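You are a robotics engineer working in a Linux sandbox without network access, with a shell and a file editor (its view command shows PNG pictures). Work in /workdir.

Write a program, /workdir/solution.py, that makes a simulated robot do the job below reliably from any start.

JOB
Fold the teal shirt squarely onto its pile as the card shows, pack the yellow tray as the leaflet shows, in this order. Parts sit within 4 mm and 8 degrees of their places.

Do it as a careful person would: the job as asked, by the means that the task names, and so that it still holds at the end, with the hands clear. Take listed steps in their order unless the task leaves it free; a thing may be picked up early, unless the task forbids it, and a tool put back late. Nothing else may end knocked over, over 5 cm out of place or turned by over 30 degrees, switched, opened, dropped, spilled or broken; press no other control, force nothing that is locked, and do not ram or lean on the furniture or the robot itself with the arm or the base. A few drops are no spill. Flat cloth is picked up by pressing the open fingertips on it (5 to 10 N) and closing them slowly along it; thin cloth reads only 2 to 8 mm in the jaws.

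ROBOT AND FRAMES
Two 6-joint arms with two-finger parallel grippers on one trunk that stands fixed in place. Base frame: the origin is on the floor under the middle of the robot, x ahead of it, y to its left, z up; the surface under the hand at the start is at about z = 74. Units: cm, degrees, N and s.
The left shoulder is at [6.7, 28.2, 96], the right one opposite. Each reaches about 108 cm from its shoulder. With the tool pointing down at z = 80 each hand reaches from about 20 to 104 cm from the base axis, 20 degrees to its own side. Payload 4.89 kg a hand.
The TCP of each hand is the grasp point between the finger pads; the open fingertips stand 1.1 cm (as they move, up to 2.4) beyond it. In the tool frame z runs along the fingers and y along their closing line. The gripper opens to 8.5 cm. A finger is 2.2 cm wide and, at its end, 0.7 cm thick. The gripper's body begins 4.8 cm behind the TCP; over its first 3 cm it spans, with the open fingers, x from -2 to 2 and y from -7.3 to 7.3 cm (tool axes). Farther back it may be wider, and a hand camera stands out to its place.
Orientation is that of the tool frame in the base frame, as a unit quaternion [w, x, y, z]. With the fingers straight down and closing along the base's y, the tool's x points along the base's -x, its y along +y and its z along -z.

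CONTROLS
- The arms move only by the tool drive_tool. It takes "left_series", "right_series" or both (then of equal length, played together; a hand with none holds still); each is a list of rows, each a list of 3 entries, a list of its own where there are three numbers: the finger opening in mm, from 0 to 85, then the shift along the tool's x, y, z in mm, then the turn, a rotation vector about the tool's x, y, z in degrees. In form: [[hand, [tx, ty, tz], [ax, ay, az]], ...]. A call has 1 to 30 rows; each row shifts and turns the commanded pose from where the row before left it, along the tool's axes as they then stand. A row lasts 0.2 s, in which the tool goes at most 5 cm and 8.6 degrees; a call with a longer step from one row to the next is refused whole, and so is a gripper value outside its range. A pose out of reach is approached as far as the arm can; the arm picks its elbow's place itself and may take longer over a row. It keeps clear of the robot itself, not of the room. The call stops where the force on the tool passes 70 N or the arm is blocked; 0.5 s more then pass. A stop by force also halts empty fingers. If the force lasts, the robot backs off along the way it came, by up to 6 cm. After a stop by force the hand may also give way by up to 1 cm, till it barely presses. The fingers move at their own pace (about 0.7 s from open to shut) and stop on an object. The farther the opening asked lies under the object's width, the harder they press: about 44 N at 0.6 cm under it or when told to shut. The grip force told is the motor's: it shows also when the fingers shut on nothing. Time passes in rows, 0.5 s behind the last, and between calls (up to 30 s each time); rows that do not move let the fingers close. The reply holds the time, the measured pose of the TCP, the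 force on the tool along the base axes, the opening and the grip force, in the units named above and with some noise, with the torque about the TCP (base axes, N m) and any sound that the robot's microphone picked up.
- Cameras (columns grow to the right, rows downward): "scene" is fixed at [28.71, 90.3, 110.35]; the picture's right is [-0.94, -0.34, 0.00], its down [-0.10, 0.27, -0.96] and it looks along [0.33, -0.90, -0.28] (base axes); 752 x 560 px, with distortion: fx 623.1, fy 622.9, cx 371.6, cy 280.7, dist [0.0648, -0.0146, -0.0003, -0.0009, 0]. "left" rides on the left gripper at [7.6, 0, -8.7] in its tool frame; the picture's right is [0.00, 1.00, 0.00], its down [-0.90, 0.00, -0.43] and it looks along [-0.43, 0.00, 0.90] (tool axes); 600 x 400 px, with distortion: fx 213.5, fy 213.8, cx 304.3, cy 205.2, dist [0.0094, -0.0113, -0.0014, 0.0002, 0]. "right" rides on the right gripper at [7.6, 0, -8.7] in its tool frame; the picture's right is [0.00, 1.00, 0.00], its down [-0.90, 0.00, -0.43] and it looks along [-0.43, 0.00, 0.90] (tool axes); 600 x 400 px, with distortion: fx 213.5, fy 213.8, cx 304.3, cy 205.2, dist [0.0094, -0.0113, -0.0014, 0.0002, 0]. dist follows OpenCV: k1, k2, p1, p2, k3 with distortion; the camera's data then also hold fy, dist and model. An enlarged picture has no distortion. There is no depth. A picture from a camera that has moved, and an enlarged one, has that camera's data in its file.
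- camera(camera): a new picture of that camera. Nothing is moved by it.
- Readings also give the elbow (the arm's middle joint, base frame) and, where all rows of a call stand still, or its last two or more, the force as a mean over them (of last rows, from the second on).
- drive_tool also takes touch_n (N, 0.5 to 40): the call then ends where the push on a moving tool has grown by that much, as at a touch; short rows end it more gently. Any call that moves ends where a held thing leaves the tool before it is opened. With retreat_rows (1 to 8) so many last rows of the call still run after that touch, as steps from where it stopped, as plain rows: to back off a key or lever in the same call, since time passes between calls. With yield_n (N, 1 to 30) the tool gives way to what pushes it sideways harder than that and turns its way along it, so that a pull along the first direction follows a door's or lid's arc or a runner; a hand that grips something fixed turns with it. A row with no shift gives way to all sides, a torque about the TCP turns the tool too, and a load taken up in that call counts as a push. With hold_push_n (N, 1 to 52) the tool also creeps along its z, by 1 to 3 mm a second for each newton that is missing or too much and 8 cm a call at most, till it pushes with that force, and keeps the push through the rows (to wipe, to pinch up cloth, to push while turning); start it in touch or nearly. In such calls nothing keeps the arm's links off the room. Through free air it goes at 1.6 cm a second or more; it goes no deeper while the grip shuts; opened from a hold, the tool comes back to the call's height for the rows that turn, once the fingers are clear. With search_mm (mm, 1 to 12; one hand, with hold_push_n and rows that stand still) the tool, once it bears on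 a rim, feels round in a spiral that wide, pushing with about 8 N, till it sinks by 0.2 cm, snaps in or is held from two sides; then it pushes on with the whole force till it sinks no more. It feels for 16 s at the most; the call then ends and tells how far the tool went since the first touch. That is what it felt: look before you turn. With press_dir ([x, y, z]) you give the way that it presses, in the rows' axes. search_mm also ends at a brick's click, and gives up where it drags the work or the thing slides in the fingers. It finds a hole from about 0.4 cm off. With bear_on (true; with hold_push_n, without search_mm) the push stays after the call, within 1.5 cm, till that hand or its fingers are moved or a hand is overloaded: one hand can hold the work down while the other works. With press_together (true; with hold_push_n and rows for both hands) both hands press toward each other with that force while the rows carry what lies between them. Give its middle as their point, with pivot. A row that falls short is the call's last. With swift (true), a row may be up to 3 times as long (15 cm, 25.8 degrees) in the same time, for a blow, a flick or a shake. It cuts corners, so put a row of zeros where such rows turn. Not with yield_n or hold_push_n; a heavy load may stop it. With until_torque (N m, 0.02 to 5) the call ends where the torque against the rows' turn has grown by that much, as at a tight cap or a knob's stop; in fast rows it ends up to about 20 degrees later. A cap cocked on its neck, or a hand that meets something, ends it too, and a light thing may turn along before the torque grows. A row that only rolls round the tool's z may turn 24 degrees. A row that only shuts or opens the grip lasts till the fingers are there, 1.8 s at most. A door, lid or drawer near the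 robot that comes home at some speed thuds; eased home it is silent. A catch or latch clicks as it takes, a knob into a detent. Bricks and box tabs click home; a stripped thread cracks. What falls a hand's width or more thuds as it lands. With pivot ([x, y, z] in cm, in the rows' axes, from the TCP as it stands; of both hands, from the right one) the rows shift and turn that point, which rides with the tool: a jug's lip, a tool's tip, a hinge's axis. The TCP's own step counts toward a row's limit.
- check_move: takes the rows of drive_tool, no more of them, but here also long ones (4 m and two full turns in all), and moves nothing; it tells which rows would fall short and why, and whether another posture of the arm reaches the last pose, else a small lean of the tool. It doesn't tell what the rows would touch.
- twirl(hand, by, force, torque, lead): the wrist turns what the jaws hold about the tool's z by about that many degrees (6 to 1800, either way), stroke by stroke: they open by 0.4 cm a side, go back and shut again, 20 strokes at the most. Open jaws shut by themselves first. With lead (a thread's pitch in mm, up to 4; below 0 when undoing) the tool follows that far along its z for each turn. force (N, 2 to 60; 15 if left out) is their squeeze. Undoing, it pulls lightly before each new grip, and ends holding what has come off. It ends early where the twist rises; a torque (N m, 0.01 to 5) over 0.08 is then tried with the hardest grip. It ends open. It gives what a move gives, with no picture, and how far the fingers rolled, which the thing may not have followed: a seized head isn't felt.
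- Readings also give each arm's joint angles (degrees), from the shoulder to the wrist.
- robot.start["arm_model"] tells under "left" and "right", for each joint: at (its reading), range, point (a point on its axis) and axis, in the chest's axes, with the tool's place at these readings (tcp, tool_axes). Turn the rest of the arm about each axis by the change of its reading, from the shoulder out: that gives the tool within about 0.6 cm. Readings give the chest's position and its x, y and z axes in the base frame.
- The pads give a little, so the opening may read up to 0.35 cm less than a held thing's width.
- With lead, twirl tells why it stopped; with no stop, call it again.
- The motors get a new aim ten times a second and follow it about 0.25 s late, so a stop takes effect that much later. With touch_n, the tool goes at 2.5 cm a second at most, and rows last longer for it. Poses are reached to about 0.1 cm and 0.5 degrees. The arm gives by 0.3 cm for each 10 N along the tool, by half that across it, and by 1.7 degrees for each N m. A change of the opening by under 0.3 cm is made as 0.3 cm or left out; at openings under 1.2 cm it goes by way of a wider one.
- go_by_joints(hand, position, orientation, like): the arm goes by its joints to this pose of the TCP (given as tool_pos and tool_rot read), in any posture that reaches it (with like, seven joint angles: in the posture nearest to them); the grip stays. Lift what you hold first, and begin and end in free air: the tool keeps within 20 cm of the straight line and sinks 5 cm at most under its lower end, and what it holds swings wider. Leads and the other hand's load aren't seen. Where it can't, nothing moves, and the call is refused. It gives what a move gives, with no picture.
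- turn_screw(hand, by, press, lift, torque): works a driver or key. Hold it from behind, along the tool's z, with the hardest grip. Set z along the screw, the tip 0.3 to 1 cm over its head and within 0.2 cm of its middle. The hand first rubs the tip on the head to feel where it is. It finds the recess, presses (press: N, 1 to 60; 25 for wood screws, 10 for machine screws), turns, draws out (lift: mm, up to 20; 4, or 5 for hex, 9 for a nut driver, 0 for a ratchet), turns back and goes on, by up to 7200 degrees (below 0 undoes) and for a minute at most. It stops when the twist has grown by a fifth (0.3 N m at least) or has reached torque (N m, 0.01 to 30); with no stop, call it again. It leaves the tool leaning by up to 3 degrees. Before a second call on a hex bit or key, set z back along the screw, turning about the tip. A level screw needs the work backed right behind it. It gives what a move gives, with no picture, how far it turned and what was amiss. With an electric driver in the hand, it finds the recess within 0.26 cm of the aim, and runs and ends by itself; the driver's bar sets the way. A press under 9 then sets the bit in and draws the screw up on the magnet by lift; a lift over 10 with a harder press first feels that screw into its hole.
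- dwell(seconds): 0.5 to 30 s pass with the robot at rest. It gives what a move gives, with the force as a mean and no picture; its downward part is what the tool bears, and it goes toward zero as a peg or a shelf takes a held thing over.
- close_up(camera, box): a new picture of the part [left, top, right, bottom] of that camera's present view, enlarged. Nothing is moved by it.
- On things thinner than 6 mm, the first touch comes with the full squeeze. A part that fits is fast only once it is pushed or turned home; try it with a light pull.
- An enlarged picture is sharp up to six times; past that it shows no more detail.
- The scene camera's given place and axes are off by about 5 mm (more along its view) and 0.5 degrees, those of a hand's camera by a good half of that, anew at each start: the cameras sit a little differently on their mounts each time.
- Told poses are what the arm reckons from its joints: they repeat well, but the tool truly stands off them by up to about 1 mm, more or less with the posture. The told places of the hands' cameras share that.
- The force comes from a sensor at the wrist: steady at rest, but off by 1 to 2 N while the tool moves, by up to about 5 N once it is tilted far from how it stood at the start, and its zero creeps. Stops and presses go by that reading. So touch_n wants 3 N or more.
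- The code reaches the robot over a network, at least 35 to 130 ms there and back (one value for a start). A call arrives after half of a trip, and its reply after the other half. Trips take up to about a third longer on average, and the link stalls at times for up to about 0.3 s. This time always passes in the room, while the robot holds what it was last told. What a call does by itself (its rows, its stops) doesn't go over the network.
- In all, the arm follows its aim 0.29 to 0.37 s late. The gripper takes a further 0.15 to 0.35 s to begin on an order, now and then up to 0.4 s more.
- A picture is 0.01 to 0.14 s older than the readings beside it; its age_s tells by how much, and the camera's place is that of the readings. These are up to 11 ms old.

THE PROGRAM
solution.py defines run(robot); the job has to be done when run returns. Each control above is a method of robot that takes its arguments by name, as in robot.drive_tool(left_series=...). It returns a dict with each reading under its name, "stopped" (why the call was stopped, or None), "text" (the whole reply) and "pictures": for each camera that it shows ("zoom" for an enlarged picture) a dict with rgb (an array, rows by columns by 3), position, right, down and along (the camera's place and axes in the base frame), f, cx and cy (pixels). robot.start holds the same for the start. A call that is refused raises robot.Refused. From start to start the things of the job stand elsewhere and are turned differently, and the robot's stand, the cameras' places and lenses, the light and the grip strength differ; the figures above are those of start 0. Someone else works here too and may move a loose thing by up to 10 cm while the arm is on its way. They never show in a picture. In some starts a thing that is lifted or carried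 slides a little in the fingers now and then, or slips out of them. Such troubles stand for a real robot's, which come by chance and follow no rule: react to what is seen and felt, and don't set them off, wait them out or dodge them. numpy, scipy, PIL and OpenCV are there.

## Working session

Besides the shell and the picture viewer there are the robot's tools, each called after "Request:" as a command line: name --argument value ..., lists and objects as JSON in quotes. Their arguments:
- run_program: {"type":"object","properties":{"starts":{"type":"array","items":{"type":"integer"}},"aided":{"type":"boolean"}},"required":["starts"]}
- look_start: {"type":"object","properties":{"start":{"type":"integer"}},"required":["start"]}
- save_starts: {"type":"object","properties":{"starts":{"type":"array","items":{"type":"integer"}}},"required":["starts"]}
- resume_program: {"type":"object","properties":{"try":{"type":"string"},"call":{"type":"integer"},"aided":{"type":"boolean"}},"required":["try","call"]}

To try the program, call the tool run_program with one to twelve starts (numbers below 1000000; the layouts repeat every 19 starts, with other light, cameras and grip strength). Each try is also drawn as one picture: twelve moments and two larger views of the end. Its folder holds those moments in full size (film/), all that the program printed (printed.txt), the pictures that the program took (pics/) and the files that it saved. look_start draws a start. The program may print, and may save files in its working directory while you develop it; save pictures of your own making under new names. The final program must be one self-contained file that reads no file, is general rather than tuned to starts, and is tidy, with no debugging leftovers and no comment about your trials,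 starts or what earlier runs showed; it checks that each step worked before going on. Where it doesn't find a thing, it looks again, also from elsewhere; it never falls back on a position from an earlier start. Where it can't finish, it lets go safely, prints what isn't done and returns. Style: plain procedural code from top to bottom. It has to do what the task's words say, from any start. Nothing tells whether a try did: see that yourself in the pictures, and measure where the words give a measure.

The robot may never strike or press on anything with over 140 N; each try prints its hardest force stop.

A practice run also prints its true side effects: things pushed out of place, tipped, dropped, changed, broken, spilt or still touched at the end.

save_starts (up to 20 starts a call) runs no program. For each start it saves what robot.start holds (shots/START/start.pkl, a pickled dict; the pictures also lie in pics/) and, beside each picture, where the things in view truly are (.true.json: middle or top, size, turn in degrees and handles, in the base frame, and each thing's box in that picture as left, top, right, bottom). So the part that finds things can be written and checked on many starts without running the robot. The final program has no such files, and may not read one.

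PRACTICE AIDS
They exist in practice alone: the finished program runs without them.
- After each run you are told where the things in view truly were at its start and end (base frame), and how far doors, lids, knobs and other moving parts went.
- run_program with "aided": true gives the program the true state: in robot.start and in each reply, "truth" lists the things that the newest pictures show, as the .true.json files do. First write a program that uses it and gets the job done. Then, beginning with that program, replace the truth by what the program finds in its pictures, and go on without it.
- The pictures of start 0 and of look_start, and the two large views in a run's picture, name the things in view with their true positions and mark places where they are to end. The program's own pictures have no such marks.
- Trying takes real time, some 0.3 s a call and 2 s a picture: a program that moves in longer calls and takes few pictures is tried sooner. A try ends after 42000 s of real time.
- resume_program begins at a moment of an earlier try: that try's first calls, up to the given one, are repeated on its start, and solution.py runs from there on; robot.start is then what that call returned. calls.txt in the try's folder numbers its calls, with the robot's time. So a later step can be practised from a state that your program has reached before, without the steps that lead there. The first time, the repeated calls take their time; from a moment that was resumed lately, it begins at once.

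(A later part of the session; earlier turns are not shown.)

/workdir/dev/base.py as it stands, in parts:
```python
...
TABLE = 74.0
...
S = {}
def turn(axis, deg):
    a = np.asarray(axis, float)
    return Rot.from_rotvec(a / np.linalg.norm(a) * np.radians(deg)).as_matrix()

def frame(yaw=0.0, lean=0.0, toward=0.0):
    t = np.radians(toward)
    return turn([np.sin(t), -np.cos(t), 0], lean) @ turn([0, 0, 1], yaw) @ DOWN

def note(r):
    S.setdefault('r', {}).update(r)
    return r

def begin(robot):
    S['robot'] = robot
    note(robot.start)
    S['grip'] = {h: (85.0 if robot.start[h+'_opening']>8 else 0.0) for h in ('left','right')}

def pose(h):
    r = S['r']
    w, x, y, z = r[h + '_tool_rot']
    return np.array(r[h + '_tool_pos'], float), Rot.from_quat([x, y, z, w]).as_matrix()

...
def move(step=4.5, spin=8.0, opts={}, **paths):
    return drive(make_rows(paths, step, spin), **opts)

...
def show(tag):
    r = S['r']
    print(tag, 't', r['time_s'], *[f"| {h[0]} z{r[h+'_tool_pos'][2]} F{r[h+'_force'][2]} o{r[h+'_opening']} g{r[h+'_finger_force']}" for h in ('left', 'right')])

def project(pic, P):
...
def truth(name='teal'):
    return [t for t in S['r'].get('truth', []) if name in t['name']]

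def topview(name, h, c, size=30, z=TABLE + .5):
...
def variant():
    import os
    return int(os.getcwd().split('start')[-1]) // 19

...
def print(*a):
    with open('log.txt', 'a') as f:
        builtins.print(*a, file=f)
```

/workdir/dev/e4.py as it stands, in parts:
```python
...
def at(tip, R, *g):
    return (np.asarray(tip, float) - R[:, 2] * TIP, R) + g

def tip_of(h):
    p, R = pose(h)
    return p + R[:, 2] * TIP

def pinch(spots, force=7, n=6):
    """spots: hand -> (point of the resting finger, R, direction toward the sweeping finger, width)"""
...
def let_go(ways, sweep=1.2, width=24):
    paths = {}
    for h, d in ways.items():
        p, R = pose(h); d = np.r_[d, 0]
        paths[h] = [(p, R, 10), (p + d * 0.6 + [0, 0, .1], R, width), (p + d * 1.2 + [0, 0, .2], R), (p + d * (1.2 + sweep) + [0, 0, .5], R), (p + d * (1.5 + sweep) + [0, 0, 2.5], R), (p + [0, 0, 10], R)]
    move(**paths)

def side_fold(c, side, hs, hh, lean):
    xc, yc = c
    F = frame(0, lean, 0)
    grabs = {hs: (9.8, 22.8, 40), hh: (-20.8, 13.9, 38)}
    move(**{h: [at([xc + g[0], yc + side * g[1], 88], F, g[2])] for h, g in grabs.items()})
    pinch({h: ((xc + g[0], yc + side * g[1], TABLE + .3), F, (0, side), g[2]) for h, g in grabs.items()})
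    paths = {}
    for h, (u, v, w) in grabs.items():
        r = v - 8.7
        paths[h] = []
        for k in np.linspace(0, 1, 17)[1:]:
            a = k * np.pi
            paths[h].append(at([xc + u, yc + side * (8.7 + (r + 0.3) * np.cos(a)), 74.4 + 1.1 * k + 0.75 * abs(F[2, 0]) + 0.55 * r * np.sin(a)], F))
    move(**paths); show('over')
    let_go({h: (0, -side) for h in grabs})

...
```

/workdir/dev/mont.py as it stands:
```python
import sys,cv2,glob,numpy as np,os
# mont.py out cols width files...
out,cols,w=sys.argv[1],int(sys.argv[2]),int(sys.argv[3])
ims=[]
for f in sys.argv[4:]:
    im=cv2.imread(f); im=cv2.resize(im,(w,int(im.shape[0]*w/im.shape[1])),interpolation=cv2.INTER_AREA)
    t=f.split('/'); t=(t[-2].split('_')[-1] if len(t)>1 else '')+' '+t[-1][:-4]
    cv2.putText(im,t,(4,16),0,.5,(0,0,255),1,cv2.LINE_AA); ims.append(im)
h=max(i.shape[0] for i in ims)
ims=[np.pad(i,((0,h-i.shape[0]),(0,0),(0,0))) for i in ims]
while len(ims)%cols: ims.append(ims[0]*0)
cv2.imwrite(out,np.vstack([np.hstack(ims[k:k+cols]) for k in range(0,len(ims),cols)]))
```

View /workdir/tmp/m.png

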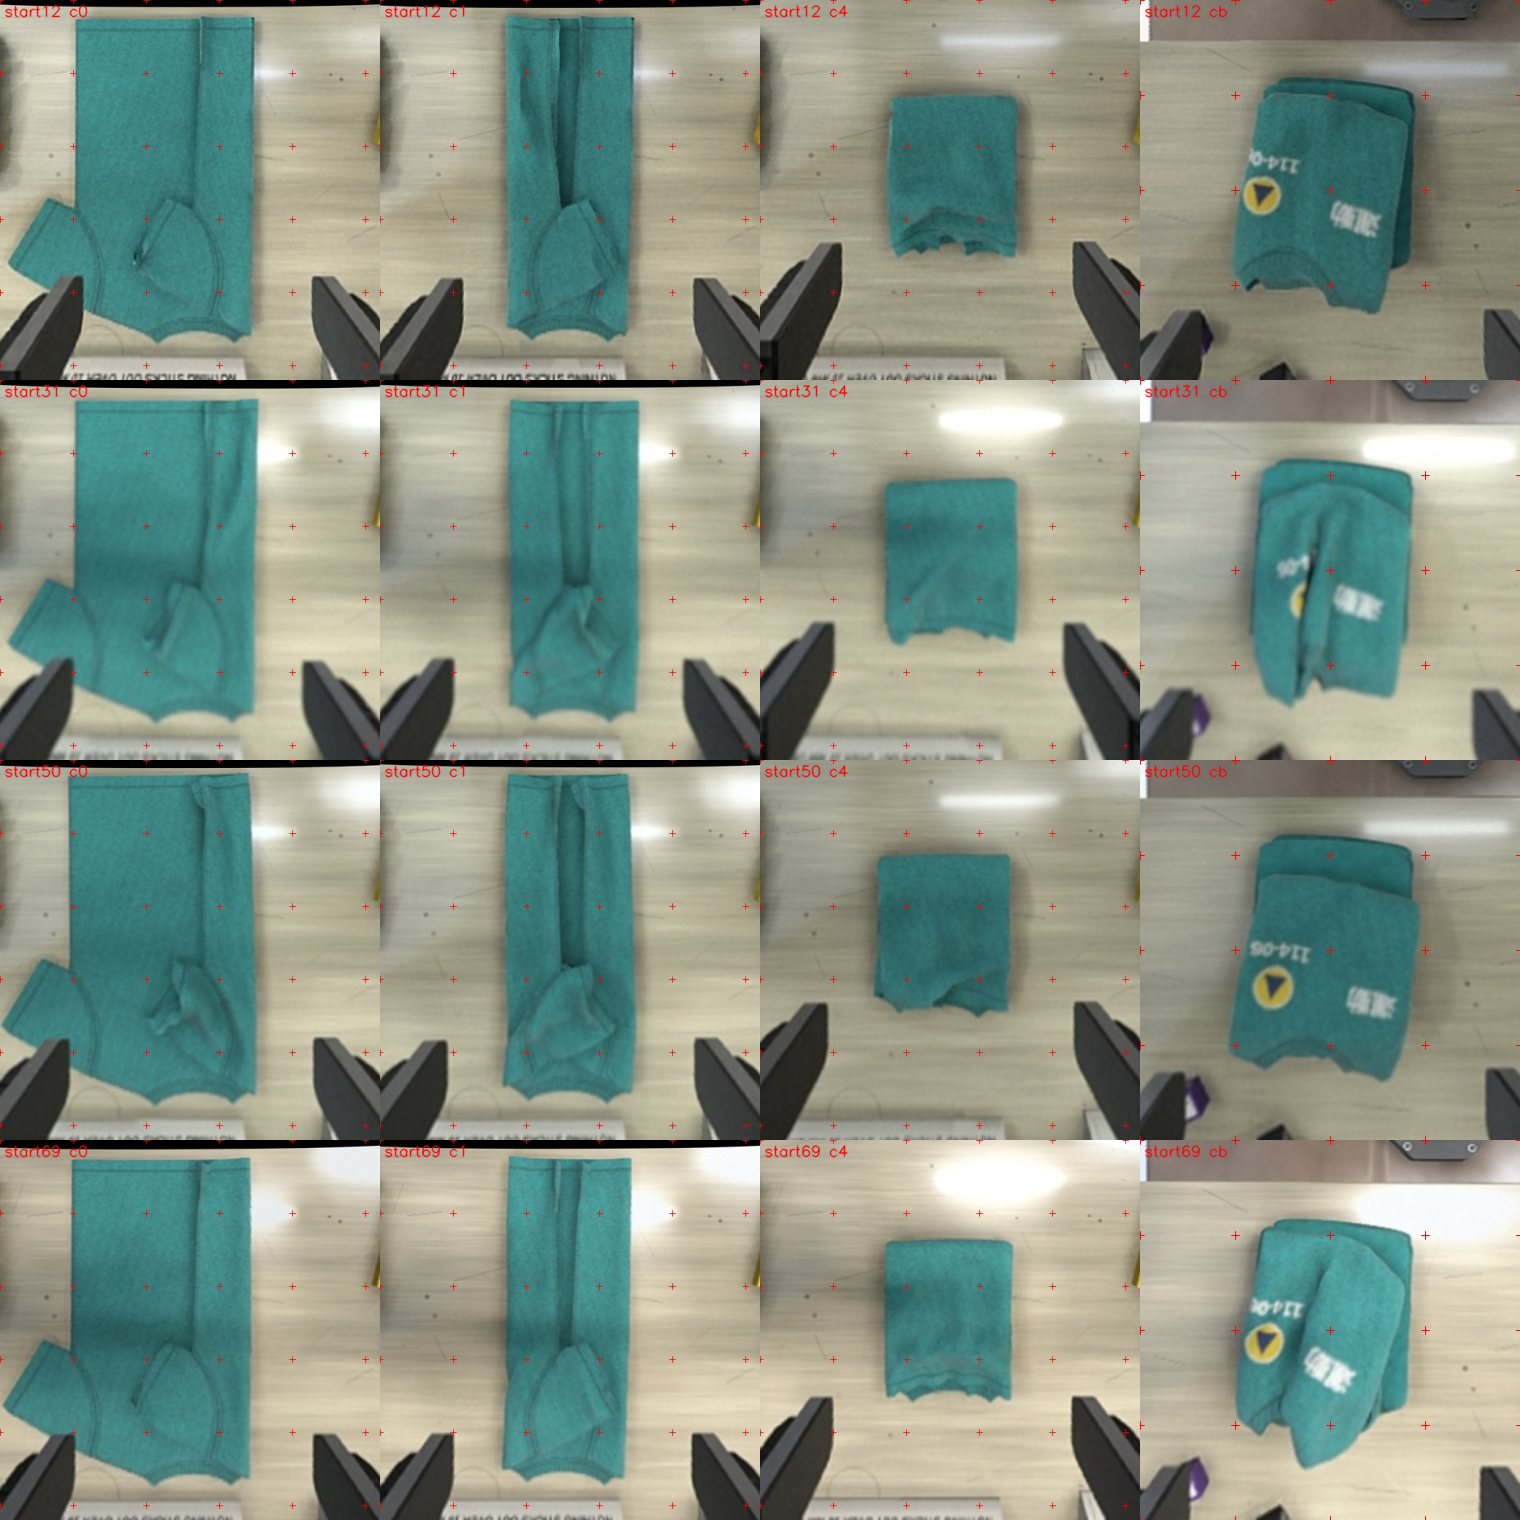

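```bash
cd /workdir; f=""; for d in $(ls -d runs/007*); do f="$f $d/c5.jpg $d/c7.jpg $d/c8.jpg $d/c9.jpg $d/ca.jpg"; done; python3 dev/mont.py tmp/m.png 5 390 $f
```

```text
(no output)
```

View /workdir/tmp/m.png

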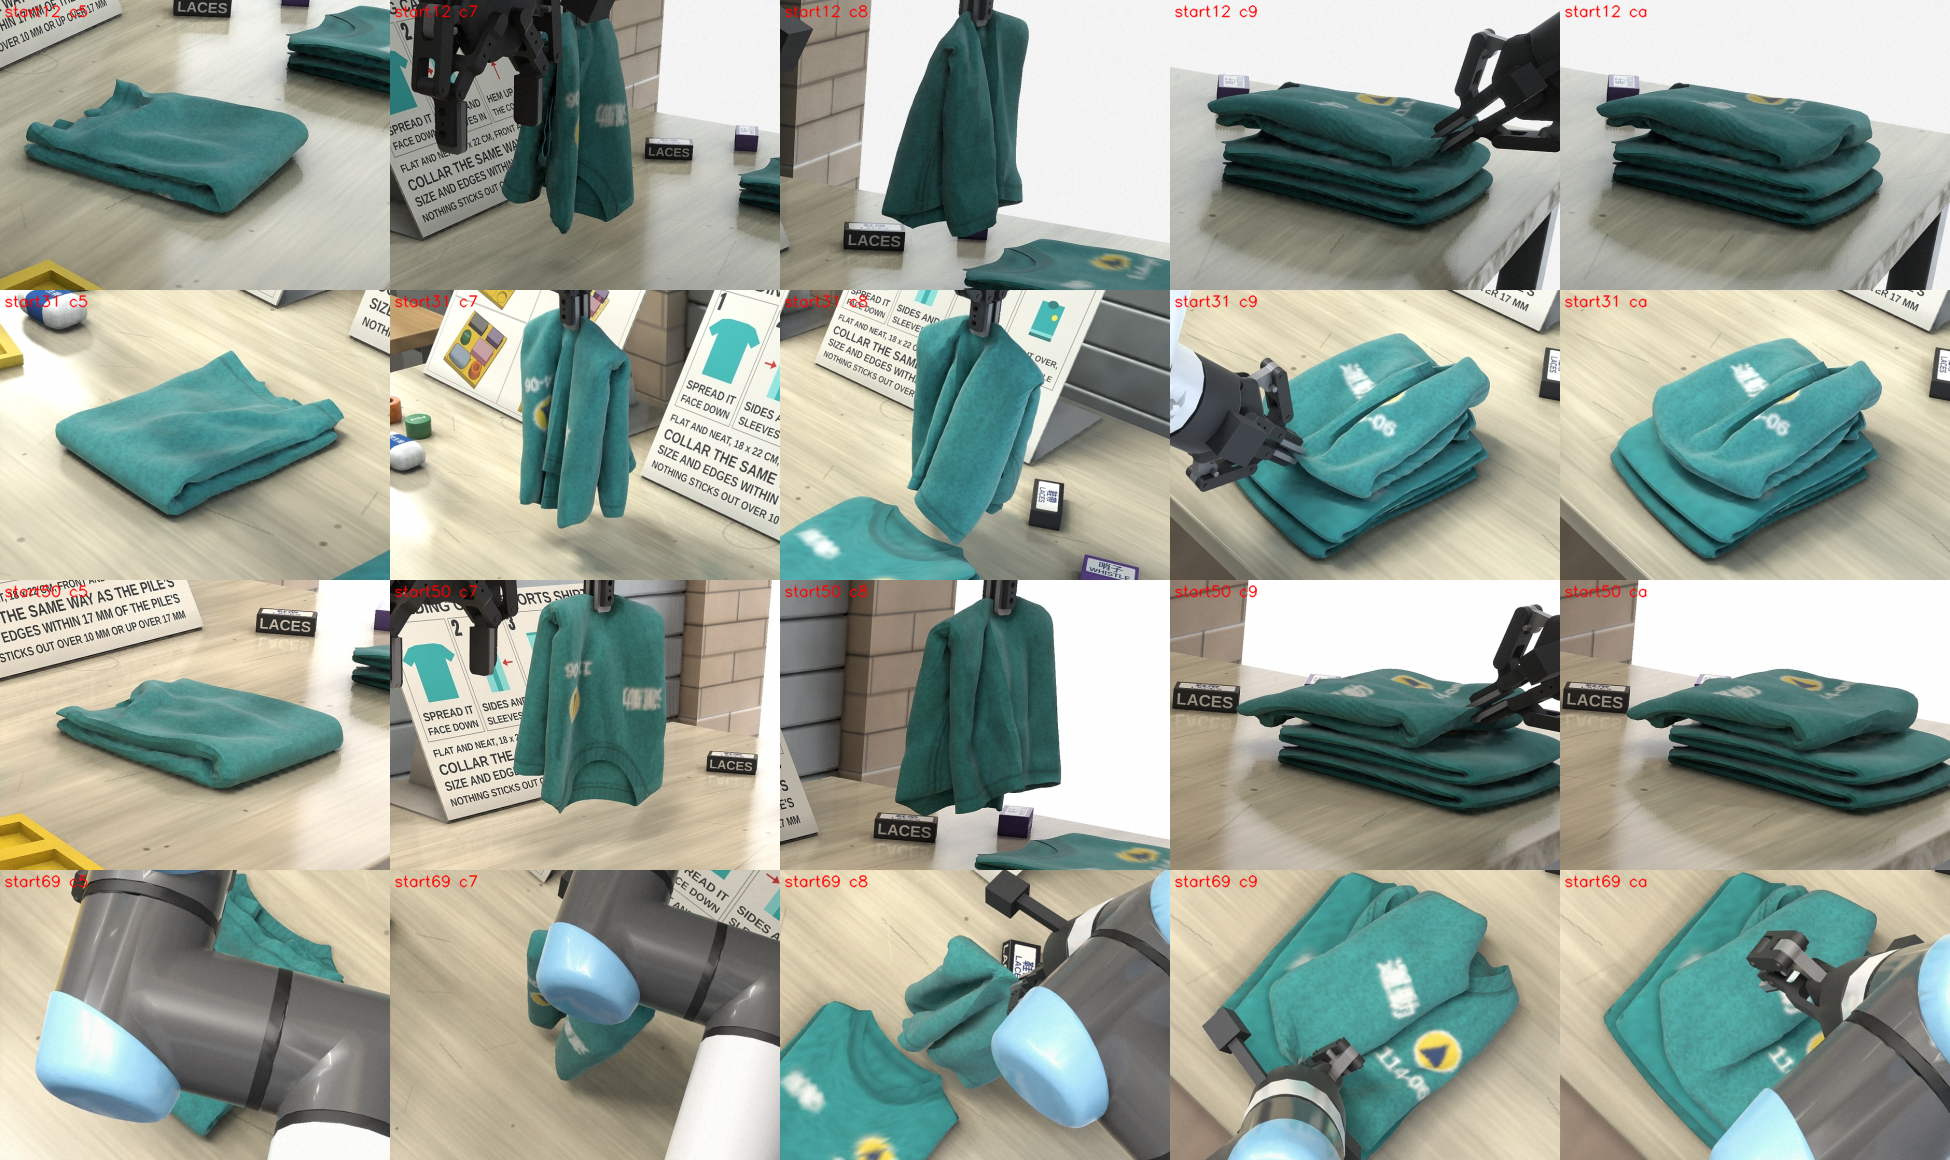

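```bash
cd /workdir/dev; python3 - <<'E'
s=open('e4.py').read()
head=s[:s.index('def side_fold')]
open('cloth0.py','w').write(head)
E
cat > e5.py <<'E'
def side_fold(c, side, hs, hh, lean):
    xc, yc = c
    F = frame(0, lean, 0)
    grabs = {hs: (9.8 + 1.6 * abs(F[2, 0]), 22.8, 40, 9.6), hh: (-20.8, 13.9, 38, 9.3)}
    move(**{h: [at([xc + g[0], yc + side * g[1], 88], F, g[2])] for h, g in grabs.items()})
    pinch({h: ((xc + g[0], yc + side * g[1], TABLE + .3), F, (0, side), g[2]) for h, g in grabs.items()})
    paths = {}
    for h, (u, v, w, line) in grabs.items():
        r = v - line
        paths[h] = []
        for k in np.linspace(0, 1, 17)[1:]:
            a = k * np.pi
            paths[h].append(at([xc + u, yc + side * (line + (r + 0.3) * np.cos(a)), 74.4 + 1.1 * k + 0.75 * abs(F[2, 0]) + 0.55 * r * np.sin(a)], F))
    move(**paths)
    let_go({h: (0, -side) for h in grabs})

RS = {'left': frame(-90, 12, -90), 'right': frame(90, 12, 90)}
def hem_fold(c, drag, tilt):
    xc, yc = c
    vs = {'left': 6.2, 'right': -6.2}
    move(**{h: [at([xc - 21, yc + vs[h] * 2, 90], RS[h], 42)] for h in vs})
    pinch({h: ((xc - 20.3, yc + vs[h], TABLE + .6), RS[h], (-1, 0), 42) for h in vs})
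    paths = {}
    for h in vs:
        paths[h] = [at([xc - 20.6 - drag * k, yc + vs[h], 74.6 + 2.5 * min(1, 3 * k)], RS[h]) for k in np.linspace(0, 1, 9)[1:]]
        for k in np.linspace(0, 1, 21)[2:]:
            a = k * np.pi
            R = turn([0, 1, 0], tilt * max(0, 2 * k - 1)) @ RS[h]
            paths[h].append(at([xc - drag - 2.4 - 18.1 * np.cos(a), yc + vs[h], 76.0 + 0.5 * k + 11 * np.sin(a)], R))
    move(**paths)
    let_go({h: (1, 0) for h in vs}, 2.0)

def aim(eye, target):
    a = np.array(target, float) - eye; a /= np.linalg.norm(a)
    r = np.cross(a, [0, 0, 1]); r /= np.linalg.norm(r)
    d = np.cross(a, r)
    R = np.c_[r, d, a] @ np.array([[0, 1, 0], [-.9026, 0, -.4305], [-.4305, 0, .9026]])
    return (np.array(eye) - R @ [7.6, 0, -8.7], R)

def peek(name, centre, half=20, h='left'):
    p, R = pose(h)
    pic = dict(position=p + R @ [7.6, 0, -8.7], right=R[:, 1], down=R @ [-.9026, 0, -.4305], along=R @ [-.4305, 0, .9026], f=213.5, cx=304, cy=205)
    u = project(pic, centre); w = half * 213 / np.linalg.norm(centre - pic['position'])
    box = [int(max(0, u[0] - w)), int(max(0, u[1] - w * .67)), int(min(599, u[0] + w)), int(min(399, u[1] + w * .67))]
    r = note(S['robot'].close_up(camera=h, box=box))
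    cv2.imwrite(name + '.jpg', r['pictures']['zoom']['rgb'][:, :, ::-1])
    print(name, [(t['centre'], t['top_z']) for t in truth()])

def lay(pile, L, depth, tilt, yaw0):
    ang = pile['yaw'] + 90
    e = np.array([np.cos(np.radians(ang)), np.sin(np.radians(ang)), 0]); P = np.r_[pile['centre'][:2], 78.2]
    over = 5
    top = P + e * (11.45 + over) + [0, 0, L + 2]
    a = tip_of('right')
    ks = [.5 - .5 * np.cos(np.pi * k) for k in np.linspace(0, 1, 37)[1:]]
    move(right=[at(a + (top - a) * k, frame(yaw0 + (-90 + ang - yaw0) * k)) for k in ks])
    peek('d3', top - [0, 0, 12], 24)
    end = -11.45 + depth - 0.7
    path = []
    for k in np.linspace(0, 1, 21):
        s = 11.45 + over + (end - 11.45 - over) * k
        z = 1.5 + (L - 3) * (1 - k) ** 1.5
        path.append(at(P + e * s + [0, 0, z], frame(-90 + ang, tilt * k, ang)))
    move(right=path); show('laid')
    release(e)
    return P

def release(e):
    p, R = pose('right')
    move(right=[(p, R, 12), (p - e * .5, R, 24), (p - e * 1.5, R), (p - e * 2.5 + [0, 0, .3], R), (p - e * 3 + [0, 0, 2], R), (p - e * 2 + [0, 0, 12], R)])

def final(P):
    move(right=[(P - [3, 0, -28], frame(), 85)])
    peek('d4', P + [0, 0, 2], 18)
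    topview('d5', 'right', P, 17, 80.5)

def run(robot):
    import time
    t0=time.time()
    begin(robot); S['scene']=robot.start['pictures']['scene']
    V=variant()
    c=truth()[0]['centre'][:2]; xc, yc = c
    pile=dict(centre=(56.6,-36.4),yaw=-93)
    lean=[0,0,20][V//4%3]
    side_fold(c,1,'left','right',lean)
    F=frame(0,lean,0)
    move(left=[([xc-15,yc+30,95],F)],right=[([xc-25,yc-30,95],F)])
    side_fold(c,-1,'right','left',lean)
    move(left=[([xc-20,yc+25,95],F)],right=[([xc,yc-25,95],F)])
    drag=18
    hem_fold(c,drag,20)
    x0 = xc - drag - 1.6
    eye = aim(np.array([xc-8, yc+48, 103]), [xc-8, yc-30, 45])
    def clear():
        move(left=[(pose('left')[0]+[0,10,6],pose('left')[1]),eye+(85,)], right=[(pose('right')[0]+[0,-5,6],pose('right')[1]),([xc-12,yc,103],frame(),85)])
    clear()
    topview('d0','right',(x0+11,yc),17,76.5)
    mode=V%4
    depth=2.4 if mode==0 else 2.8
    L=23-depth
    if mode in (0,1):
        R=frame(90)
        move(right=[at([x0, yc, 88], R, 45)])
        pinch({'right': ((x0 + depth, yc, TABLE + 1.2), R, (-1, 0), depth * 10 + 15)})
        if mode==0:   # lift nearly straight up, slowly
            path=[at([x0+depth+10*k*k,yc,75+(L+5)*k],R) for k in np.linspace(0,1,19)[1:]]
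        else:   # roll it over its collar end
            path=[at([x0+depth+32*k,yc,75+13*np.sin(k*np.pi/2)],frame(90,-20*k,0)) for k in np.linspace(0,1,21)[1:]]
            move(right=path); peek('d1',np.array([x0+22,yc,82]),24)
            path=[at([x0+depth+32-3*k,yc,88+12*k],frame(90,-20*(1-k),0)) for k in np.linspace(0,1,9)[1:]]
        move(right=path); peek('d2',tip_of('right')-[0,0,11],22)
        final(lay(pile,L,depth,35,90))
    else:
        vs = {'left': 6.2, 'right': -6.2}
        move(**{h: [at([x0, yc + vs[h] * 3, 92], RS[h], 42)] for h in vs})
        pinch({h: ((x0 + depth, yc + vs[h], TABLE + 1.2), RS[h], (-1, 0), 43) for h in vs})
        paths={}
        for h in vs:
            paths[h]=[at([x0+depth+6*k*k,yc+vs[h],75+(L+1)*k],RS[h]) for k in np.linspace(0,1,11)[1:]]
            paths[h]+=[at([x0+depth+6-8*k,yc+vs[h],76+L],RS[h]) for k in np.linspace(0,1,7)[1:]]
            paths[h]+=[at([x0+depth-2+26*k,yc+vs[h],75.5+(L+.5)*(1-k)**1.4],turn([0,1,0],20*k)@RS[h]) for k in np.linspace(0,1,21)[1:]]
        move(**paths)
        let_go({h:(1,0) for h in vs},2.0)
        clear()
        x1=x0+depth+24+depth-.5
        topview('d1','right',(x1-11,yc),17,76.5)
        R=frame(90)
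        move(right=[at([x1, yc, 88], R, 45)])
        pinch({'right': ((x1 - depth, yc, TABLE + 1.2), R, (1, 0), depth * 10 + 15)})
        back=10 if mode==2 else 0
        move(right=[at([x1-depth-back*k*k,yc,75+(L+5)*k],R) for k in np.linspace(0,1,19)[1:]]); peek('d2',tip_of('right')-[0,0,11],22)
        final(lay(pile,L,depth,35,90))
    print(time.time()-t0)
E
cat base.py cloth0.py e5.py > ../solution.py
```

```text
(no output)
```

Request:
run_program --starts '[12,31,50,69,88,107,126,145,164,183,202,221]' --aided true

```text
start 12: the program ran to its end; ended at 105 s after 32 calls; force stops 0; side effects: none; picture: runs/008_start12/film.png
truly, at the start (base frame, cm): teal sports shirt middle [67.4, 0.0, 74.2], its own corners (two of the hem, then the upper outer ends) [[44.2, -16.7, 74.2], [44.3, 16.6, 74.2], [78.9, 25.2, 74.3], [78.9, -25.3, 74.3]], the middle of its top edge [87.7, 0.0, 74.2], 100% lying open; sports tray middle [54.2, 35.5, 74.6], turned -104.0 degrees; sock roll middle [69.5, 33.0, 75.7], turned -87.0 degrees; wristband middle [76.2, 47.0, 75.6], turned -166.0 degrees; pin tin middle [76.7, 39.0, 75.3], turned 173.0 degrees; swim cap box middle [57.2, 56.2, 75.3], turned 8.0 degrees; lace packet middle [83.7, -42.2, 75.2], turned -150.0 degrees; whistle box middle [76.5, -54.4, 75.3], turned -66.0 degrees; folded sports shirt middle [56.6, -36.4, 77.1], turned -93.0 degrees; folded sports shirt middle [56.5, -36.4, 75.0], turned -96.0 degrees; tray leaflet middle [99.8, 38.8, 87.3], turned -91.0 degrees
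truly, at the end (base frame, cm): teal sports shirt middle [57.1, -36.9, 80.2], its own corners (two of the hem, then the upper outer ends) [[69.2, -34.1, 78.3], [65.2, -42.9, 79.2], [62.6, -33.2, 80.6], [61.0, -42.2, 80.1]], the middle of its top edge [65.5, -39.1, 78.3], 22% lying open; sports tray middle [54.2, 35.5, 74.6], turned -104.0 degrees; sock roll middle [69.5, 33.0, 75.7], turned -87.0 degrees; wristband middle [76.2, 47.0, 75.6], turned -166.0 degrees; pin tin middle [76.7, 39.0, 75.3], turned 173.0 degrees; swim cap box middle [57.2, 56.2, 75.3], turned 8.0 degrees; lace packet middle [83.7, -42.2, 75.2], turned -150.0 degrees; whistle box middle [76.5, -54.4, 75.3], turned -66.0 degrees; folded sports shirt middle [56.6, -36.4, 77.1], turned -93.0 degrees; folded sports shirt middle [56.5, -36.4, 75.0], turned -96.0 degrees; tray leaflet middle [99.8, 38.8, 87.3], turned -91.0 degrees

start 31: the program ran to its end; ended at 96 s after 34 calls; force stops 0; side effects: none; picture: runs/008_start31/film.png
truly, at the start (base frame, cm): teal sports shirt middle [67.4, 0.0, 74.2], its own corners (two of the hem, then the upper outer ends) [[44.2, -16.7, 74.2], [44.3, 16.6, 74.2], [78.9, 25.2, 74.3], [78.9, -25.3, 74.3]], the middle of its top edge [87.7, 0.0, 74.2], 100% lying open; sports tray middle [54.2, 35.5, 74.6], turned -104.0 degrees; sock roll middle [69.5, 33.0, 75.7], turned -87.0 degrees; wristband middle [76.2, 47.0, 75.6], turned -166.0 degrees; pin tin middle [76.7, 39.0, 75.3], turned 173.0 degrees; swim cap box middle [57.2, 56.2, 75.3], turned 8.0 degrees; lace packet middle [83.7, -42.2, 75.2], turned -150.0 degrees; whistle box middle [76.5, -54.4, 75.3], turned -66.0 degrees; folded sports shirt middle [56.6,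 -36.4, 77.1], turned -93.0 degrees; folded sports shirt middle [56.5, -36.4, 75.0], turned -96.0 degrees; folding card middle [100.4, -14.0, 87.3], turned -90.0 degrees
truly, at the end (base frame, cm): teal sports shirt middle [58.2, -37.1, 79.7], its own corners (two of the hem, then the upper outer ends) [[68.6, -35.8, 77.8], [66.7, -41.3, 78.6], [62.9, -32.2, 80.8], [69.2, -35.0, 79.0]], the middle of its top edge [68.3, -37.5, 81.1], 26% lying open; sports tray middle [54.2, 35.5, 74.6], turned -104.0 degrees; sock roll middle [69.5, 33.0, 75.7], turned -87.0 degrees; wristband middle [76.2, 47.0, 75.6], turned -166.0 degrees; pin tin middle [76.7, 39.0, 75.3], turned 173.0 degrees; swim cap box middle [57.2, 56.2, 75.3], turned 8.0 degrees; lace packet middle [83.7, -42.2, 75.2], turned -150.0 degrees; whistle box middle [76.5, -54.4, 75.3], turned -66.0 degrees; folded sports shirt middle [56.6, -36.4, 77.1], turned -93.0 degrees; folded sports shirt middle [56.5, -36.4, 75.0], turned -96.0 degrees; tray leaflet middle [99.8, 38.8, 87.3], turned -91.0 degrees

start 50: the program ran to its end; ended at 125 s after 40 calls; force stops 0; side effects: none; picture: runs/008_start50/film.png
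truly, at the start (base frame, cm): teal sports shirt middle [67.4, 0.0, 74.2], its own corners (two of the hem, then the upper outer ends) [[44.2, -16.7, 74.2], [44.3, 16.6, 74.2], [78.9, 25.2, 74.3], [78.9, -25.3, 74.3]], the middle of its top edge [87.7, 0.0, 74.2], 100% lying open; sports tray middle [54.2, 35.5, 74.6], turned -104.0 degrees; sock roll middle [69.5, 33.0, 75.7], turned -87.0 degrees; wristband middle [76.2, 47.0, 75.6], turned -166.0 degrees; pin tin middle [76.7, 39.0, 75.3], turned 173.0 degrees; swim cap box middle [57.2, 56.2, 75.3], turned 8.0 degrees; lace packet middle [83.7, -42.2, 75.2], turned -150.0 degrees; whistle box middle [76.5, -54.4, 75.3], turned -66.0 degrees; folded sports shirt middle [56.6, -36.4, 77.1], turned -93.0 degrees; folded sports shirt middle [56.5, -36.4, 75.0], turned -96.0 degrees
truly, at the end (base frame, cm): teal sports shirt middle [58.3, -0.6, 75.3], its own corners (two of the hem, then the upper outer ends) [[69.4, -2.6, 74.6], [68.9, 2.8, 74.7], [60.5, -3.6, 75.6], [60.7, 4.2, 75.4]], the middle of its top edge [69.3, -1.0, 74.2], 27% lying open; sports tray middle [54.2, 35.5, 74.6], turned -104.0 degrees; sock roll middle [69.5, 33.0, 75.7], turned -87.0 degrees; wristband middle [76.2, 47.0, 75.6], turned -166.0 degrees; pin tin middle [76.7, 39.0, 75.3], turned 173.0 degrees; swim cap box middle [57.2, 56.2, 75.3], turned 8.0 degrees; lace packet middle [83.7, -42.2, 75.2], turned -150.0 degrees; whistle box middle [76.5, -54.4, 75.3], turned -66.0 degrees; folded sports shirt middle [56.6, -36.4, 77.1], turned -93.0 degrees; folded sports shirt middle [56.5, -36.4, 75.0], turned -96.0 degrees; tray leaflet middle [99.8, 38.8, 87.3], turned -91.0 degrees

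start 69: the program ran to its end; ended at 123 s after 40 calls; force stops 0; side effects: none; picture: runs/008_start69/film.png
truly, at the start (base frame, cm): teal sports shirt middle [67.4, 0.0, 74.2], its own corners (two of the hem, then the upper outer ends) [[44.2, -16.7, 74.2], [44.3, 16.6, 74.2], [78.9, 25.2, 74.3], [78.9, -25.3, 74.3]], the middle of its top edge [87.7, 0.0, 74.2], 100% lying open; sports tray middle [54.2, 35.5, 74.6], turned -104.0 degrees; sock roll middle [69.5, 33.0, 75.7], turned -87.0 degrees; wristband middle [76.2, 47.0, 75.6], turned -166.0 degrees; pin tin middle [76.7, 39.0, 75.3], turned 173.0 degrees; swim cap box middle [57.2, 56.2, 75.3], turned 8.0 degrees; lace packet middle [83.7, -42.2, 75.2], turned -150.0 degrees; whistle box middle [76.5, -54.4, 75.3], turned -66.0 degrees; folded sports shirt middle [56.6, -36.4, 77.1], turned -93.0 degrees; folded sports shirt middle [56.5, -36.4, 75.0], turned -96.0 degrees
truly, at the end (base frame, cm): teal sports shirt middle [57.9, -0.3, 75.2], its own corners (two of the hem, then the upper outer ends) [[68.4, -3.2, 74.7], [68.2, 3.2, 75.5], [60.3, -3.3, 75.5], [60.6, 5.0, 75.3]], the middle of its top edge [69.3, -0.3, 74.2], 28% lying open; sports tray middle [54.2, 35.5, 74.6], turned -104.0 degrees; sock roll middle [69.5, 33.0, 75.7], turned -87.0 degrees; wristband middle [76.2, 47.0, 75.6], turned -166.0 degrees; pin tin middle [76.7, 39.0, 75.3], turned 173.0 degrees; swim cap box middle [57.2, 56.2, 75.3], turned 8.0 degrees; lace packet middle [83.7, -42.2, 75.2], turned -150.0 degrees; whistle box middle [76.5, -54.4, 75.3], turned -66.0 degrees; folded sports shirt middle [56.6, -36.4, 77.1], turned -93.0 degrees; folded sports shirt middle [56.5,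 -36.4, 75.0], turned -96.0 degrees; tray leaflet middle [99.8, 38.8, 87.3], turned -91.0 degrees

start 88: the program ran to its end; ended at 89 s after 32 calls; force stops 0; side effects: none; picture: runs/008_start88/film.png
truly, at the start (base frame, cm): teal sports shirt middle [67.4, 0.0, 74.2], its own corners (two of the hem, then the upper outer ends) [[44.2, -16.7, 74.2], [44.3, 16.6, 74.2], [78.9, 25.2, 74.3], [78.9, -25.3, 74.3]], the middle of its top edge [87.7, 0.0, 74.2], 100% lying open; sports tray middle [54.2, 35.5, 74.6], turned -104.0 degrees; sock roll middle [69.5, 33.0, 75.7], turned -87.0 degrees; wristband middle [76.2, 47.0, 75.6], turned -166.0 degrees; pin tin middle [76.7, 39.0, 75.3], turned 173.0 degrees; swim cap box middle [57.2, 56.2, 75.3], turned 8.0 degrees; lace packet middle [83.7, -42.2, 75.2], turned -150.0 degrees; whistle box middle [76.5, -54.4, 75.3], turned -66.0 degrees; folded sports shirt middle [56.6, -36.4, 77.1], turned -93.0 degrees; folded sports shirt middle [56.5, -36.4, 75.0], turned -96.0 degrees; folding card middle [100.4, -14.0, 87.3], turned -90.0 degrees
truly, at the end (base frame, cm): teal sports shirt middle [58.6, -36.1, 80.3], its own corners (two of the hem, then the upper outer ends) [[69.3, -30.3, 78.3], [64.7, -40.1, 78.3], [66.4, -32.2, 80.5], [65.3, -38.2, 78.5]], the middle of its top edge [67.4, -36.5, 78.7], 22% lying open; sports tray middle [54.2, 35.5, 74.6], turned -104.0 degrees; sock roll middle [69.5, 33.0, 75.7], turned -87.0 degrees; wristband middle [76.2, 47.0, 75.6], turned -166.0 degrees; pin tin middle [76.7, 39.0, 75.3], turned 173.0 degrees; swim cap box middle [57.2, 56.2, 75.3], turned 8.0 degrees; lace packet middle [83.7, -42.2, 75.2], turned -150.0 degrees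; whistle box middle [76.5, -54.4, 75.3], turned -66.0 degrees; folded sports shirt middle [56.6, -36.4, 77.1], turned -93.0 degrees; folded sports shirt middle [56.5, -36.4, 75.0], turned -96.0 degrees; tray leaflet middle [99.8, 38.8, 87.3], turned -91.0 degrees

start 107: the program ran to its end; ended at 94 s after 34 calls; force stops 0; side effects: none; picture: runs/008_start107/film.png
truly, at the start (base frame, cm): teal sports shirt middle [67.4, 0.0, 74.2], its own corners (two of the hem, then the upper outer ends) [[44.2, -16.7, 74.2], [44.3, 16.6, 74.2], [78.9, 25.2, 74.3], [78.9, -25.3, 74.3]], the middle of its top edge [87.7, 0.0, 74.2], 100% lying open; sports tray middle [54.2, 35.5, 74.6], turned -104.0 degrees; sock roll middle [69.5, 33.0, 75.7], turned -87.0 degrees; wristband middle [76.2, 47.0, 75.6], turned -166.0 degrees; pin tin middle [76.7, 39.0, 75.3], turned 173.0 degrees; swim cap box middle [57.2, 56.2, 75.3], turned 8.0 degrees; lace packet middle [83.7, -42.2, 75.2], turned -150.0 degrees; whistle box middle [76.5, -54.4, 75.3], turned -66.0 degrees; folded sports shirt middle [56.6, -36.4, 77.1], turned -93.0 degrees; folded sports shirt middle [56.5, -36.4, 75.0], turned -96.0 degrees
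truly, at the end (base frame, cm): teal sports shirt middle [59.2, -36.9, 79.9], its own corners (two of the hem, then the upper outer ends) [[66.6, -35.6, 78.3], [66.2, -45.3, 77.1], [68.7, -34.8, 78.5], [68.1, -37.6, 77.9]], the middle of its top edge [68.3, -38.6, 79.1], 26% lying open; sports tray middle [54.2, 35.5, 74.6], turned -104.0 degrees; sock roll middle [69.5, 33.0, 75.7], turned -87.0 degrees; wristband middle [76.2, 47.0, 75.6], turned -166.0 degrees; pin tin middle [76.7, 39.0, 75.3], turned 173.0 degrees; swim cap box middle [57.2, 56.2, 75.3], turned 8.0 degrees; lace packet middle [83.7, -42.2, 75.2], turned -150.0 degrees; whistle box middle [76.5, -54.4, 75.3], turned -66.0 degrees; folded sports shirt middle [56.6, -36.4, 77.1], turned -93.0 degrees; folded sports shirt middle [56.5, -36.4, 75.0], turned -96.0 degrees; tray leaflet middle [99.8, 38.8, 87.3], turned -91.0 degrees

start 126: the program ran to its end; ended at 111 s after 40 calls; force stops 0; side effects: none; picture: runs/008_start126/film.png
truly, at the start (base frame, cm): teal sports shirt middle [67.4, 0.0, 74.2], its own corners (two of the hem, then the upper outer ends) [[44.3, -16.7, 74.2], [44.3, 16.6, 74.2], [78.9, 25.2, 74.3], [78.9, -25.2, 74.3]], the middle of its top edge [87.7, 0.0, 74.2], 100% lying open; sports tray middle [54.1, 35.6, 74.6], turned -104.0 degrees; sock roll middle [69.5, 33.0, 75.7], turned -87.0 degrees; wristband middle [76.2, 47.0, 75.6], turned -166.0 degrees; pin tin middle [76.7, 39.0, 75.3], turned 173.0 degrees; swim cap box middle [57.1, 56.2, 75.3], turned 8.0 degrees; lace packet middle [83.7, -42.2, 75.2], turned -150.0 degrees; whistle box middle [76.5, -54.3, 75.3], turned -66.0 degrees; folded sports shirt middle [56.7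, -36.4, 77.1], turned -93.0 degrees; folded sports shirt middle [56.5, -36.3, 75.0], turned -96.0 degrees; tray leaflet middle [99.8, 38.9, 87.3], turned -91.0 degrees
truly, at the end (base frame, cm): teal sports shirt middle [57.9, -0.9, 75.2], its own corners (two of the hem, then the upper outer ends) [[67.4, -8.0, 75.2], [68.9, 3.2, 74.9], [60.0, -3.8, 75.6], [60.7, 3.7, 75.2]], the middle of its top edge [69.8, -0.1, 74.2], 30% lying open; sports tray middle [54.1, 35.6, 74.6], turned -104.0 degrees; sock roll middle [69.5, 33.0, 75.7], turned -87.0 degrees; wristband middle [76.2, 47.0, 75.6], turned -166.0 degrees; pin tin middle [76.7, 39.0, 75.3], turned 173.0 degrees; swim cap box middle [57.1, 56.2, 75.3], turned 8.0 degrees; lace packet middle [83.7, -42.2, 75.2], turned -150.0 degrees; whistle box middle [76.5, -54.3, 75.3], turned -66.0 degrees; folded sports shirt middle [56.7, -36.4, 77.1], turned -93.0 degrees; folded sports shirt middle [56.5, -36.3, 75.0], turned -96.0 degrees; tray leaflet middle [99.8, 38.9, 87.3], turned -91.0 degrees

start 145: the program ran to its end; ended at 105 s after 40 calls; force stops 0; side effects: none; picture: runs/008_start145/film.png
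truly, at the start (base frame, cm): teal sports shirt middle [67.4, 0.0, 74.2], its own corners (two of the hem, then the upper outer ends) [[44.2, -16.7, 74.2], [44.3, 16.6, 74.2], [78.9, 25.2, 74.3], [78.9, -25.3, 74.3]], the middle of its top edge [87.7, 0.0, 74.2], 100% lying open; sports tray middle [54.2, 35.5, 74.6], turned -104.0 degrees; sock roll middle [69.5, 33.0, 75.7], turned -87.0 degrees; wristband middle [76.2, 47.0, 75.6], turned -166.0 degrees; pin tin middle [76.7, 39.0, 75.3], turned 173.0 degrees; swim cap box middle [57.2, 56.2, 75.3], turned 8.0 degrees; lace packet middle [83.7, -42.2, 75.2], turned -150.0 degrees; whistle box middle [76.5, -54.4, 75.3], turned -66.0 degrees; folded sports shirt middle [56.6, -36.4, 77.1], turned -93.0 degrees; folded sports shirt middle [56.5, -36.4, 75.0], turned -96.0 degrees
truly, at the end (base frame, cm): teal sports shirt middle [58.1, -0.6, 75.3], its own corners (two of the hem, then the upper outer ends) [[68.0, -2.6, 74.7], [68.6, 3.0, 75.9], [60.6, -3.3, 75.5], [60.8, 4.3, 75.3]], the middle of its top edge [69.7, -0.7, 74.2], 28% lying open; sports tray middle [54.2, 35.5, 74.6], turned -104.0 degrees; sock roll middle [69.5, 33.0, 75.7], turned -87.0 degrees; wristband middle [76.2, 47.0, 75.6], turned -166.0 degrees; pin tin middle [76.7, 39.0, 75.3], turned 173.0 degrees; swim cap box middle [57.2, 56.2, 75.3], turned 8.0 degrees; lace packet middle [83.7, -42.2, 75.2], turned -150.0 degrees; whistle box middle [76.5, -54.4, 75.3], turned -66.0 degrees; folded sports shirt middle [56.6, -36.4, 77.1], turned -93.0 degrees; folded sports shirt middle [56.5, -36.4, 75.0], turned -96.0 degrees; tray leaflet middle [99.8, 38.8, 87.3], turned -91.0 degrees

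start 164: the program ran to its end; ended at 100 s after 32 calls; force stops 0; side effects: none; picture: runs/008_start164/film.png
truly, at the start (base frame, cm): teal sports shirt middle [67.4, 0.0, 74.2], its own corners (two of the hem, then the upper outer ends) [[44.2, -16.7, 74.2], [44.3, 16.6, 74.2], [78.9, 25.2, 74.3], [78.9, -25.3, 74.3]], the middle of its top edge [87.7, 0.0, 74.2], 100% lying open; sports tray middle [54.2, 35.5, 74.6], turned -104.0 degrees; sock roll middle [69.5, 33.0, 75.7], turned -87.0 degrees; wristband middle [76.2, 47.0, 75.6], turned -166.0 degrees; pin tin middle [76.7, 39.0, 75.3], turned 173.0 degrees; swim cap box middle [57.2, 56.2, 75.3], turned 8.0 degrees; lace packet middle [83.7, -42.2, 75.2], turned -150.0 degrees; whistle box middle [76.5, -54.4, 75.3], turned -66.0 degrees; folded sports shirt middle [56.6, -36.4, 77.1], turned -93.0 degrees; folded sports shirt middle [56.5, -36.4, 75.0], turned -96.0 degrees
truly, at the end (base frame, cm): teal sports shirt middle [58.9, -36.6, 80.1], its own corners (two of the hem, then the upper outer ends) [[68.6, -33.5, 78.7], [66.8, -47.1, 78.2], [65.6, -33.7, 80.8], [67.3, -38.1, 78.3]], the middle of its top edge [67.6, -38.7, 78.6], 25% lying open; sports tray middle [54.2, 35.5, 74.6], turned -104.0 degrees; sock roll middle [69.5, 33.0, 75.7], turned -87.0 degrees; wristband middle [76.2, 47.0, 75.6], turned -166.0 degrees; pin tin middle [76.7, 39.0, 75.3], turned 173.0 degrees; swim cap box middle [57.2, 56.2, 75.3], turned 8.0 degrees; lace packet middle [83.7, -42.2, 75.2], turned -150.0 degrees; whistle box middle [76.5, -54.4, 75.3], turned -66.0 degrees; folded sports shirt middle [56.6, -36.4, 77.1], turned -93.0 degrees; folded sports shirt middle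 [56.5, -36.4, 75.0], turned -96.0 degrees; tray leaflet middle [99.8, 38.8, 87.3], turned -91.0 degrees

start 183: the program ran to its end; ended at 104 s after 34 calls; force stops 0; side effects: none; picture: runs/008_start183/film.png
truly, at the start (base frame, cm): teal sports shirt middle [67.4, 0.0, 74.2], its own corners (two of the hem, then the upper outer ends) [[44.2, -16.7, 74.2], [44.3, 16.6, 74.2], [78.9, 25.2, 74.3], [78.9, -25.3, 74.3]], the middle of its top edge [87.7, 0.0, 74.2], 100% lying open; sports tray middle [54.2, 35.5, 74.6], turned -104.0 degrees; sock roll middle [69.5, 33.0, 75.7], turned -87.0 degrees; wristband middle [76.2, 47.0, 75.6], turned -166.0 degrees; pin tin middle [76.7, 39.0, 75.3], turned 173.0 degrees; swim cap box middle [57.2, 56.2, 75.3], turned 8.0 degrees; lace packet middle [83.7, -42.2, 75.2], turned -150.0 degrees; whistle box middle [76.5, -54.4, 75.3], turned -66.0 degrees; folded sports shirt middle [56.6, -36.4, 77.1], turned -93.0 degrees; folded sports shirt middle [56.5, -36.4, 75.0], turned -96.0 degrees; folding card middle [100.4, -14.0, 87.3], turned -90.0 degrees; tray leaflet middle [99.8, 38.8, 87.3], turned -91.0 degrees
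truly, at the end (base frame, cm): teal sports shirt middle [59.2, -36.2, 79.9], its own corners (two of the hem, then the upper outer ends) [[66.4, -32.6, 76.2], [66.9, -43.9, 75.2], [67.0, -33.5, 76.4], [65.0, -37.8, 78.1]], the middle of its top edge [68.0, -38.4, 78.7], 24% lying open; sports tray middle [54.2, 35.5, 74.6], turned -104.0 degrees; sock roll middle [69.5, 33.0, 75.7], turned -87.0 degrees; wristband middle [76.2, 47.0, 75.6], turned -166.0 degrees; pin tin middle [76.7, 39.0, 75.3], turned 173.0 degrees; swim cap box middle [57.2, 56.2, 75.3], turned 8.0 degrees; lace packet middle [83.7, -42.2, 75.2], turned -150.0 degrees; whistle box middle [76.5, -54.4, 75.3], turned -66.0 degrees; folded sports shirt middle [52.3, -35.9, 77.1], turned -92.0 degrees; folded sports shirt middle [56.3, -36.4, 75.0], turned -96.0 degrees; tray leaflet middle [99.8, 38.8, 87.3], turned -91.0 degrees

start 202: the program ran to its end; ended at 109 s after 40 calls; force stops 0; side effects: none; picture: runs/008_start202/film.png
truly, at the start (base frame, cm): teal sports shirt middle [67.4, 0.0, 74.2], its own corners (two of the hem, then the upper outer ends) [[44.2, -16.7, 74.2], [44.3, 16.6, 74.2], [78.9, 25.2, 74.3], [78.9, -25.3, 74.3]], the middle of its top edge [87.7, 0.0, 74.2], 100% lying open; sports tray middle [54.2, 35.5, 74.6], turned -104.0 degrees; sock roll middle [69.5, 33.0, 75.7], turned -87.0 degrees; wristband middle [76.2, 47.0, 75.6], turned -166.0 degrees; pin tin middle [76.7, 39.0, 75.3], turned 173.0 degrees; swim cap box middle [57.2, 56.2, 75.3], turned 8.0 degrees; lace packet middle [83.7, -42.2, 75.2], turned -150.0 degrees; whistle box middle [76.5, -54.4, 75.3], turned -66.0 degrees; folded sports shirt middle [56.6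, -36.4, 77.1], turned -93.0 degrees; folded sports shirt middle [56.5, -36.4, 75.0], turned -96.0 degrees
truly, at the end (base frame, cm): teal sports shirt middle [58.0, -0.2, 75.2], its own corners (two of the hem, then the upper outer ends) [[67.9, -3.6, 74.7], [68.5, 2.7, 75.1], [60.4, -3.6, 75.4], [61.2, 4.1, 75.5]], the middle of its top edge [69.8, 0.1, 74.2], 28% lying open; sports tray middle [54.2, 35.5, 74.6], turned -104.0 degrees; sock roll middle [69.5, 33.0, 75.7], turned -87.0 degrees; wristband middle [76.2, 47.0, 75.6], turned -166.0 degrees; pin tin middle [76.7, 39.0, 75.3], turned 173.0 degrees; swim cap box middle [57.2, 56.2, 75.3], turned 8.0 degrees; lace packet middle [83.7, -42.2, 75.2], turned -150.0 degrees; whistle box middle [76.5, -54.4, 75.3], turned -66.0 degrees; folded sports shirt middle [56.6, -36.4, 77.1], turned -93.0 degrees; folded sports shirt middle [56.5, -36.4, 75.0], turned -96.0 degrees; tray leaflet middle [99.8, 38.8, 87.3], turned -91.0 degrees

start 221: the program ran to its end; ended at 135 s after 40 calls; force stops 0; side effects: none; picture: runs/008_start221/film.png
truly, at the start (base frame, cm): teal sports shirt middle [67.4, 0.0, 74.2], its own corners (two of the hem, then the upper outer ends) [[44.2, -16.7, 74.2], [44.3, 16.6, 74.2], [78.9, 25.2, 74.3], [78.9, -25.3, 74.3]], the middle of its top edge [87.7, 0.0, 74.2], 100% lying open; sports tray middle [54.2, 35.5, 74.6], turned -104.0 degrees; sock roll middle [69.5, 33.0, 75.7], turned -87.0 degrees; wristband middle [76.2, 47.0, 75.6], turned -166.0 degrees; pin tin middle [76.7, 39.0, 75.3], turned 173.0 degrees; swim cap box middle [57.2, 56.2, 75.3], turned 8.0 degrees; lace packet middle [83.7, -42.2, 75.2], turned -150.0 degrees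; whistle box middle [76.5, -54.4, 75.3], turned -66.0 degrees; folded sports shirt middle [56.6, -36.4, 77.1], turned -93.0 degrees; folded sports shirt middle [56.5, -36.4, 75.0], turned -96.0 degrees; folding card middle [100.4, -14.0, 87.3], turned -90.0 degrees
truly, at the end (base frame, cm): teal sports shirt middle [59.4, -36.3, 79.9], its own corners (two of the hem, then the upper outer ends) [[68.3, -34.6, 78.1], [62.4, -40.5, 78.3], [68.2, -37.5, 78.4], [68.2, -30.3, 74.7]], the middle of its top edge [68.2, -36.2, 79.9], 26% lying open; sports tray middle [54.2, 35.5, 74.6], turned -104.0 degrees; sock roll middle [69.5, 33.0, 75.7], turned -87.0 degrees; wristband middle [76.2, 47.0, 75.6], turned -166.0 degrees; pin tin middle [76.7, 39.0, 75.3], turned 173.0 degrees; swim cap box middle [57.2, 56.2, 75.3], turned 8.0 degrees; lace packet middle [83.7, -42.2, 75.2], turned -150.0 degrees; whistle box middle [76.5, -54.4, 75.3], turned -66.0 degrees; folded sports shirt middle [56.6, -36.4, 77.1], turned -93.0 degrees; folded sports shirt middle [56.5, -36.4, 75.0], turned -96.0 degrees; tray leaflet middle [99.8, 38.8, 87.3], turned -91.0 degrees
```

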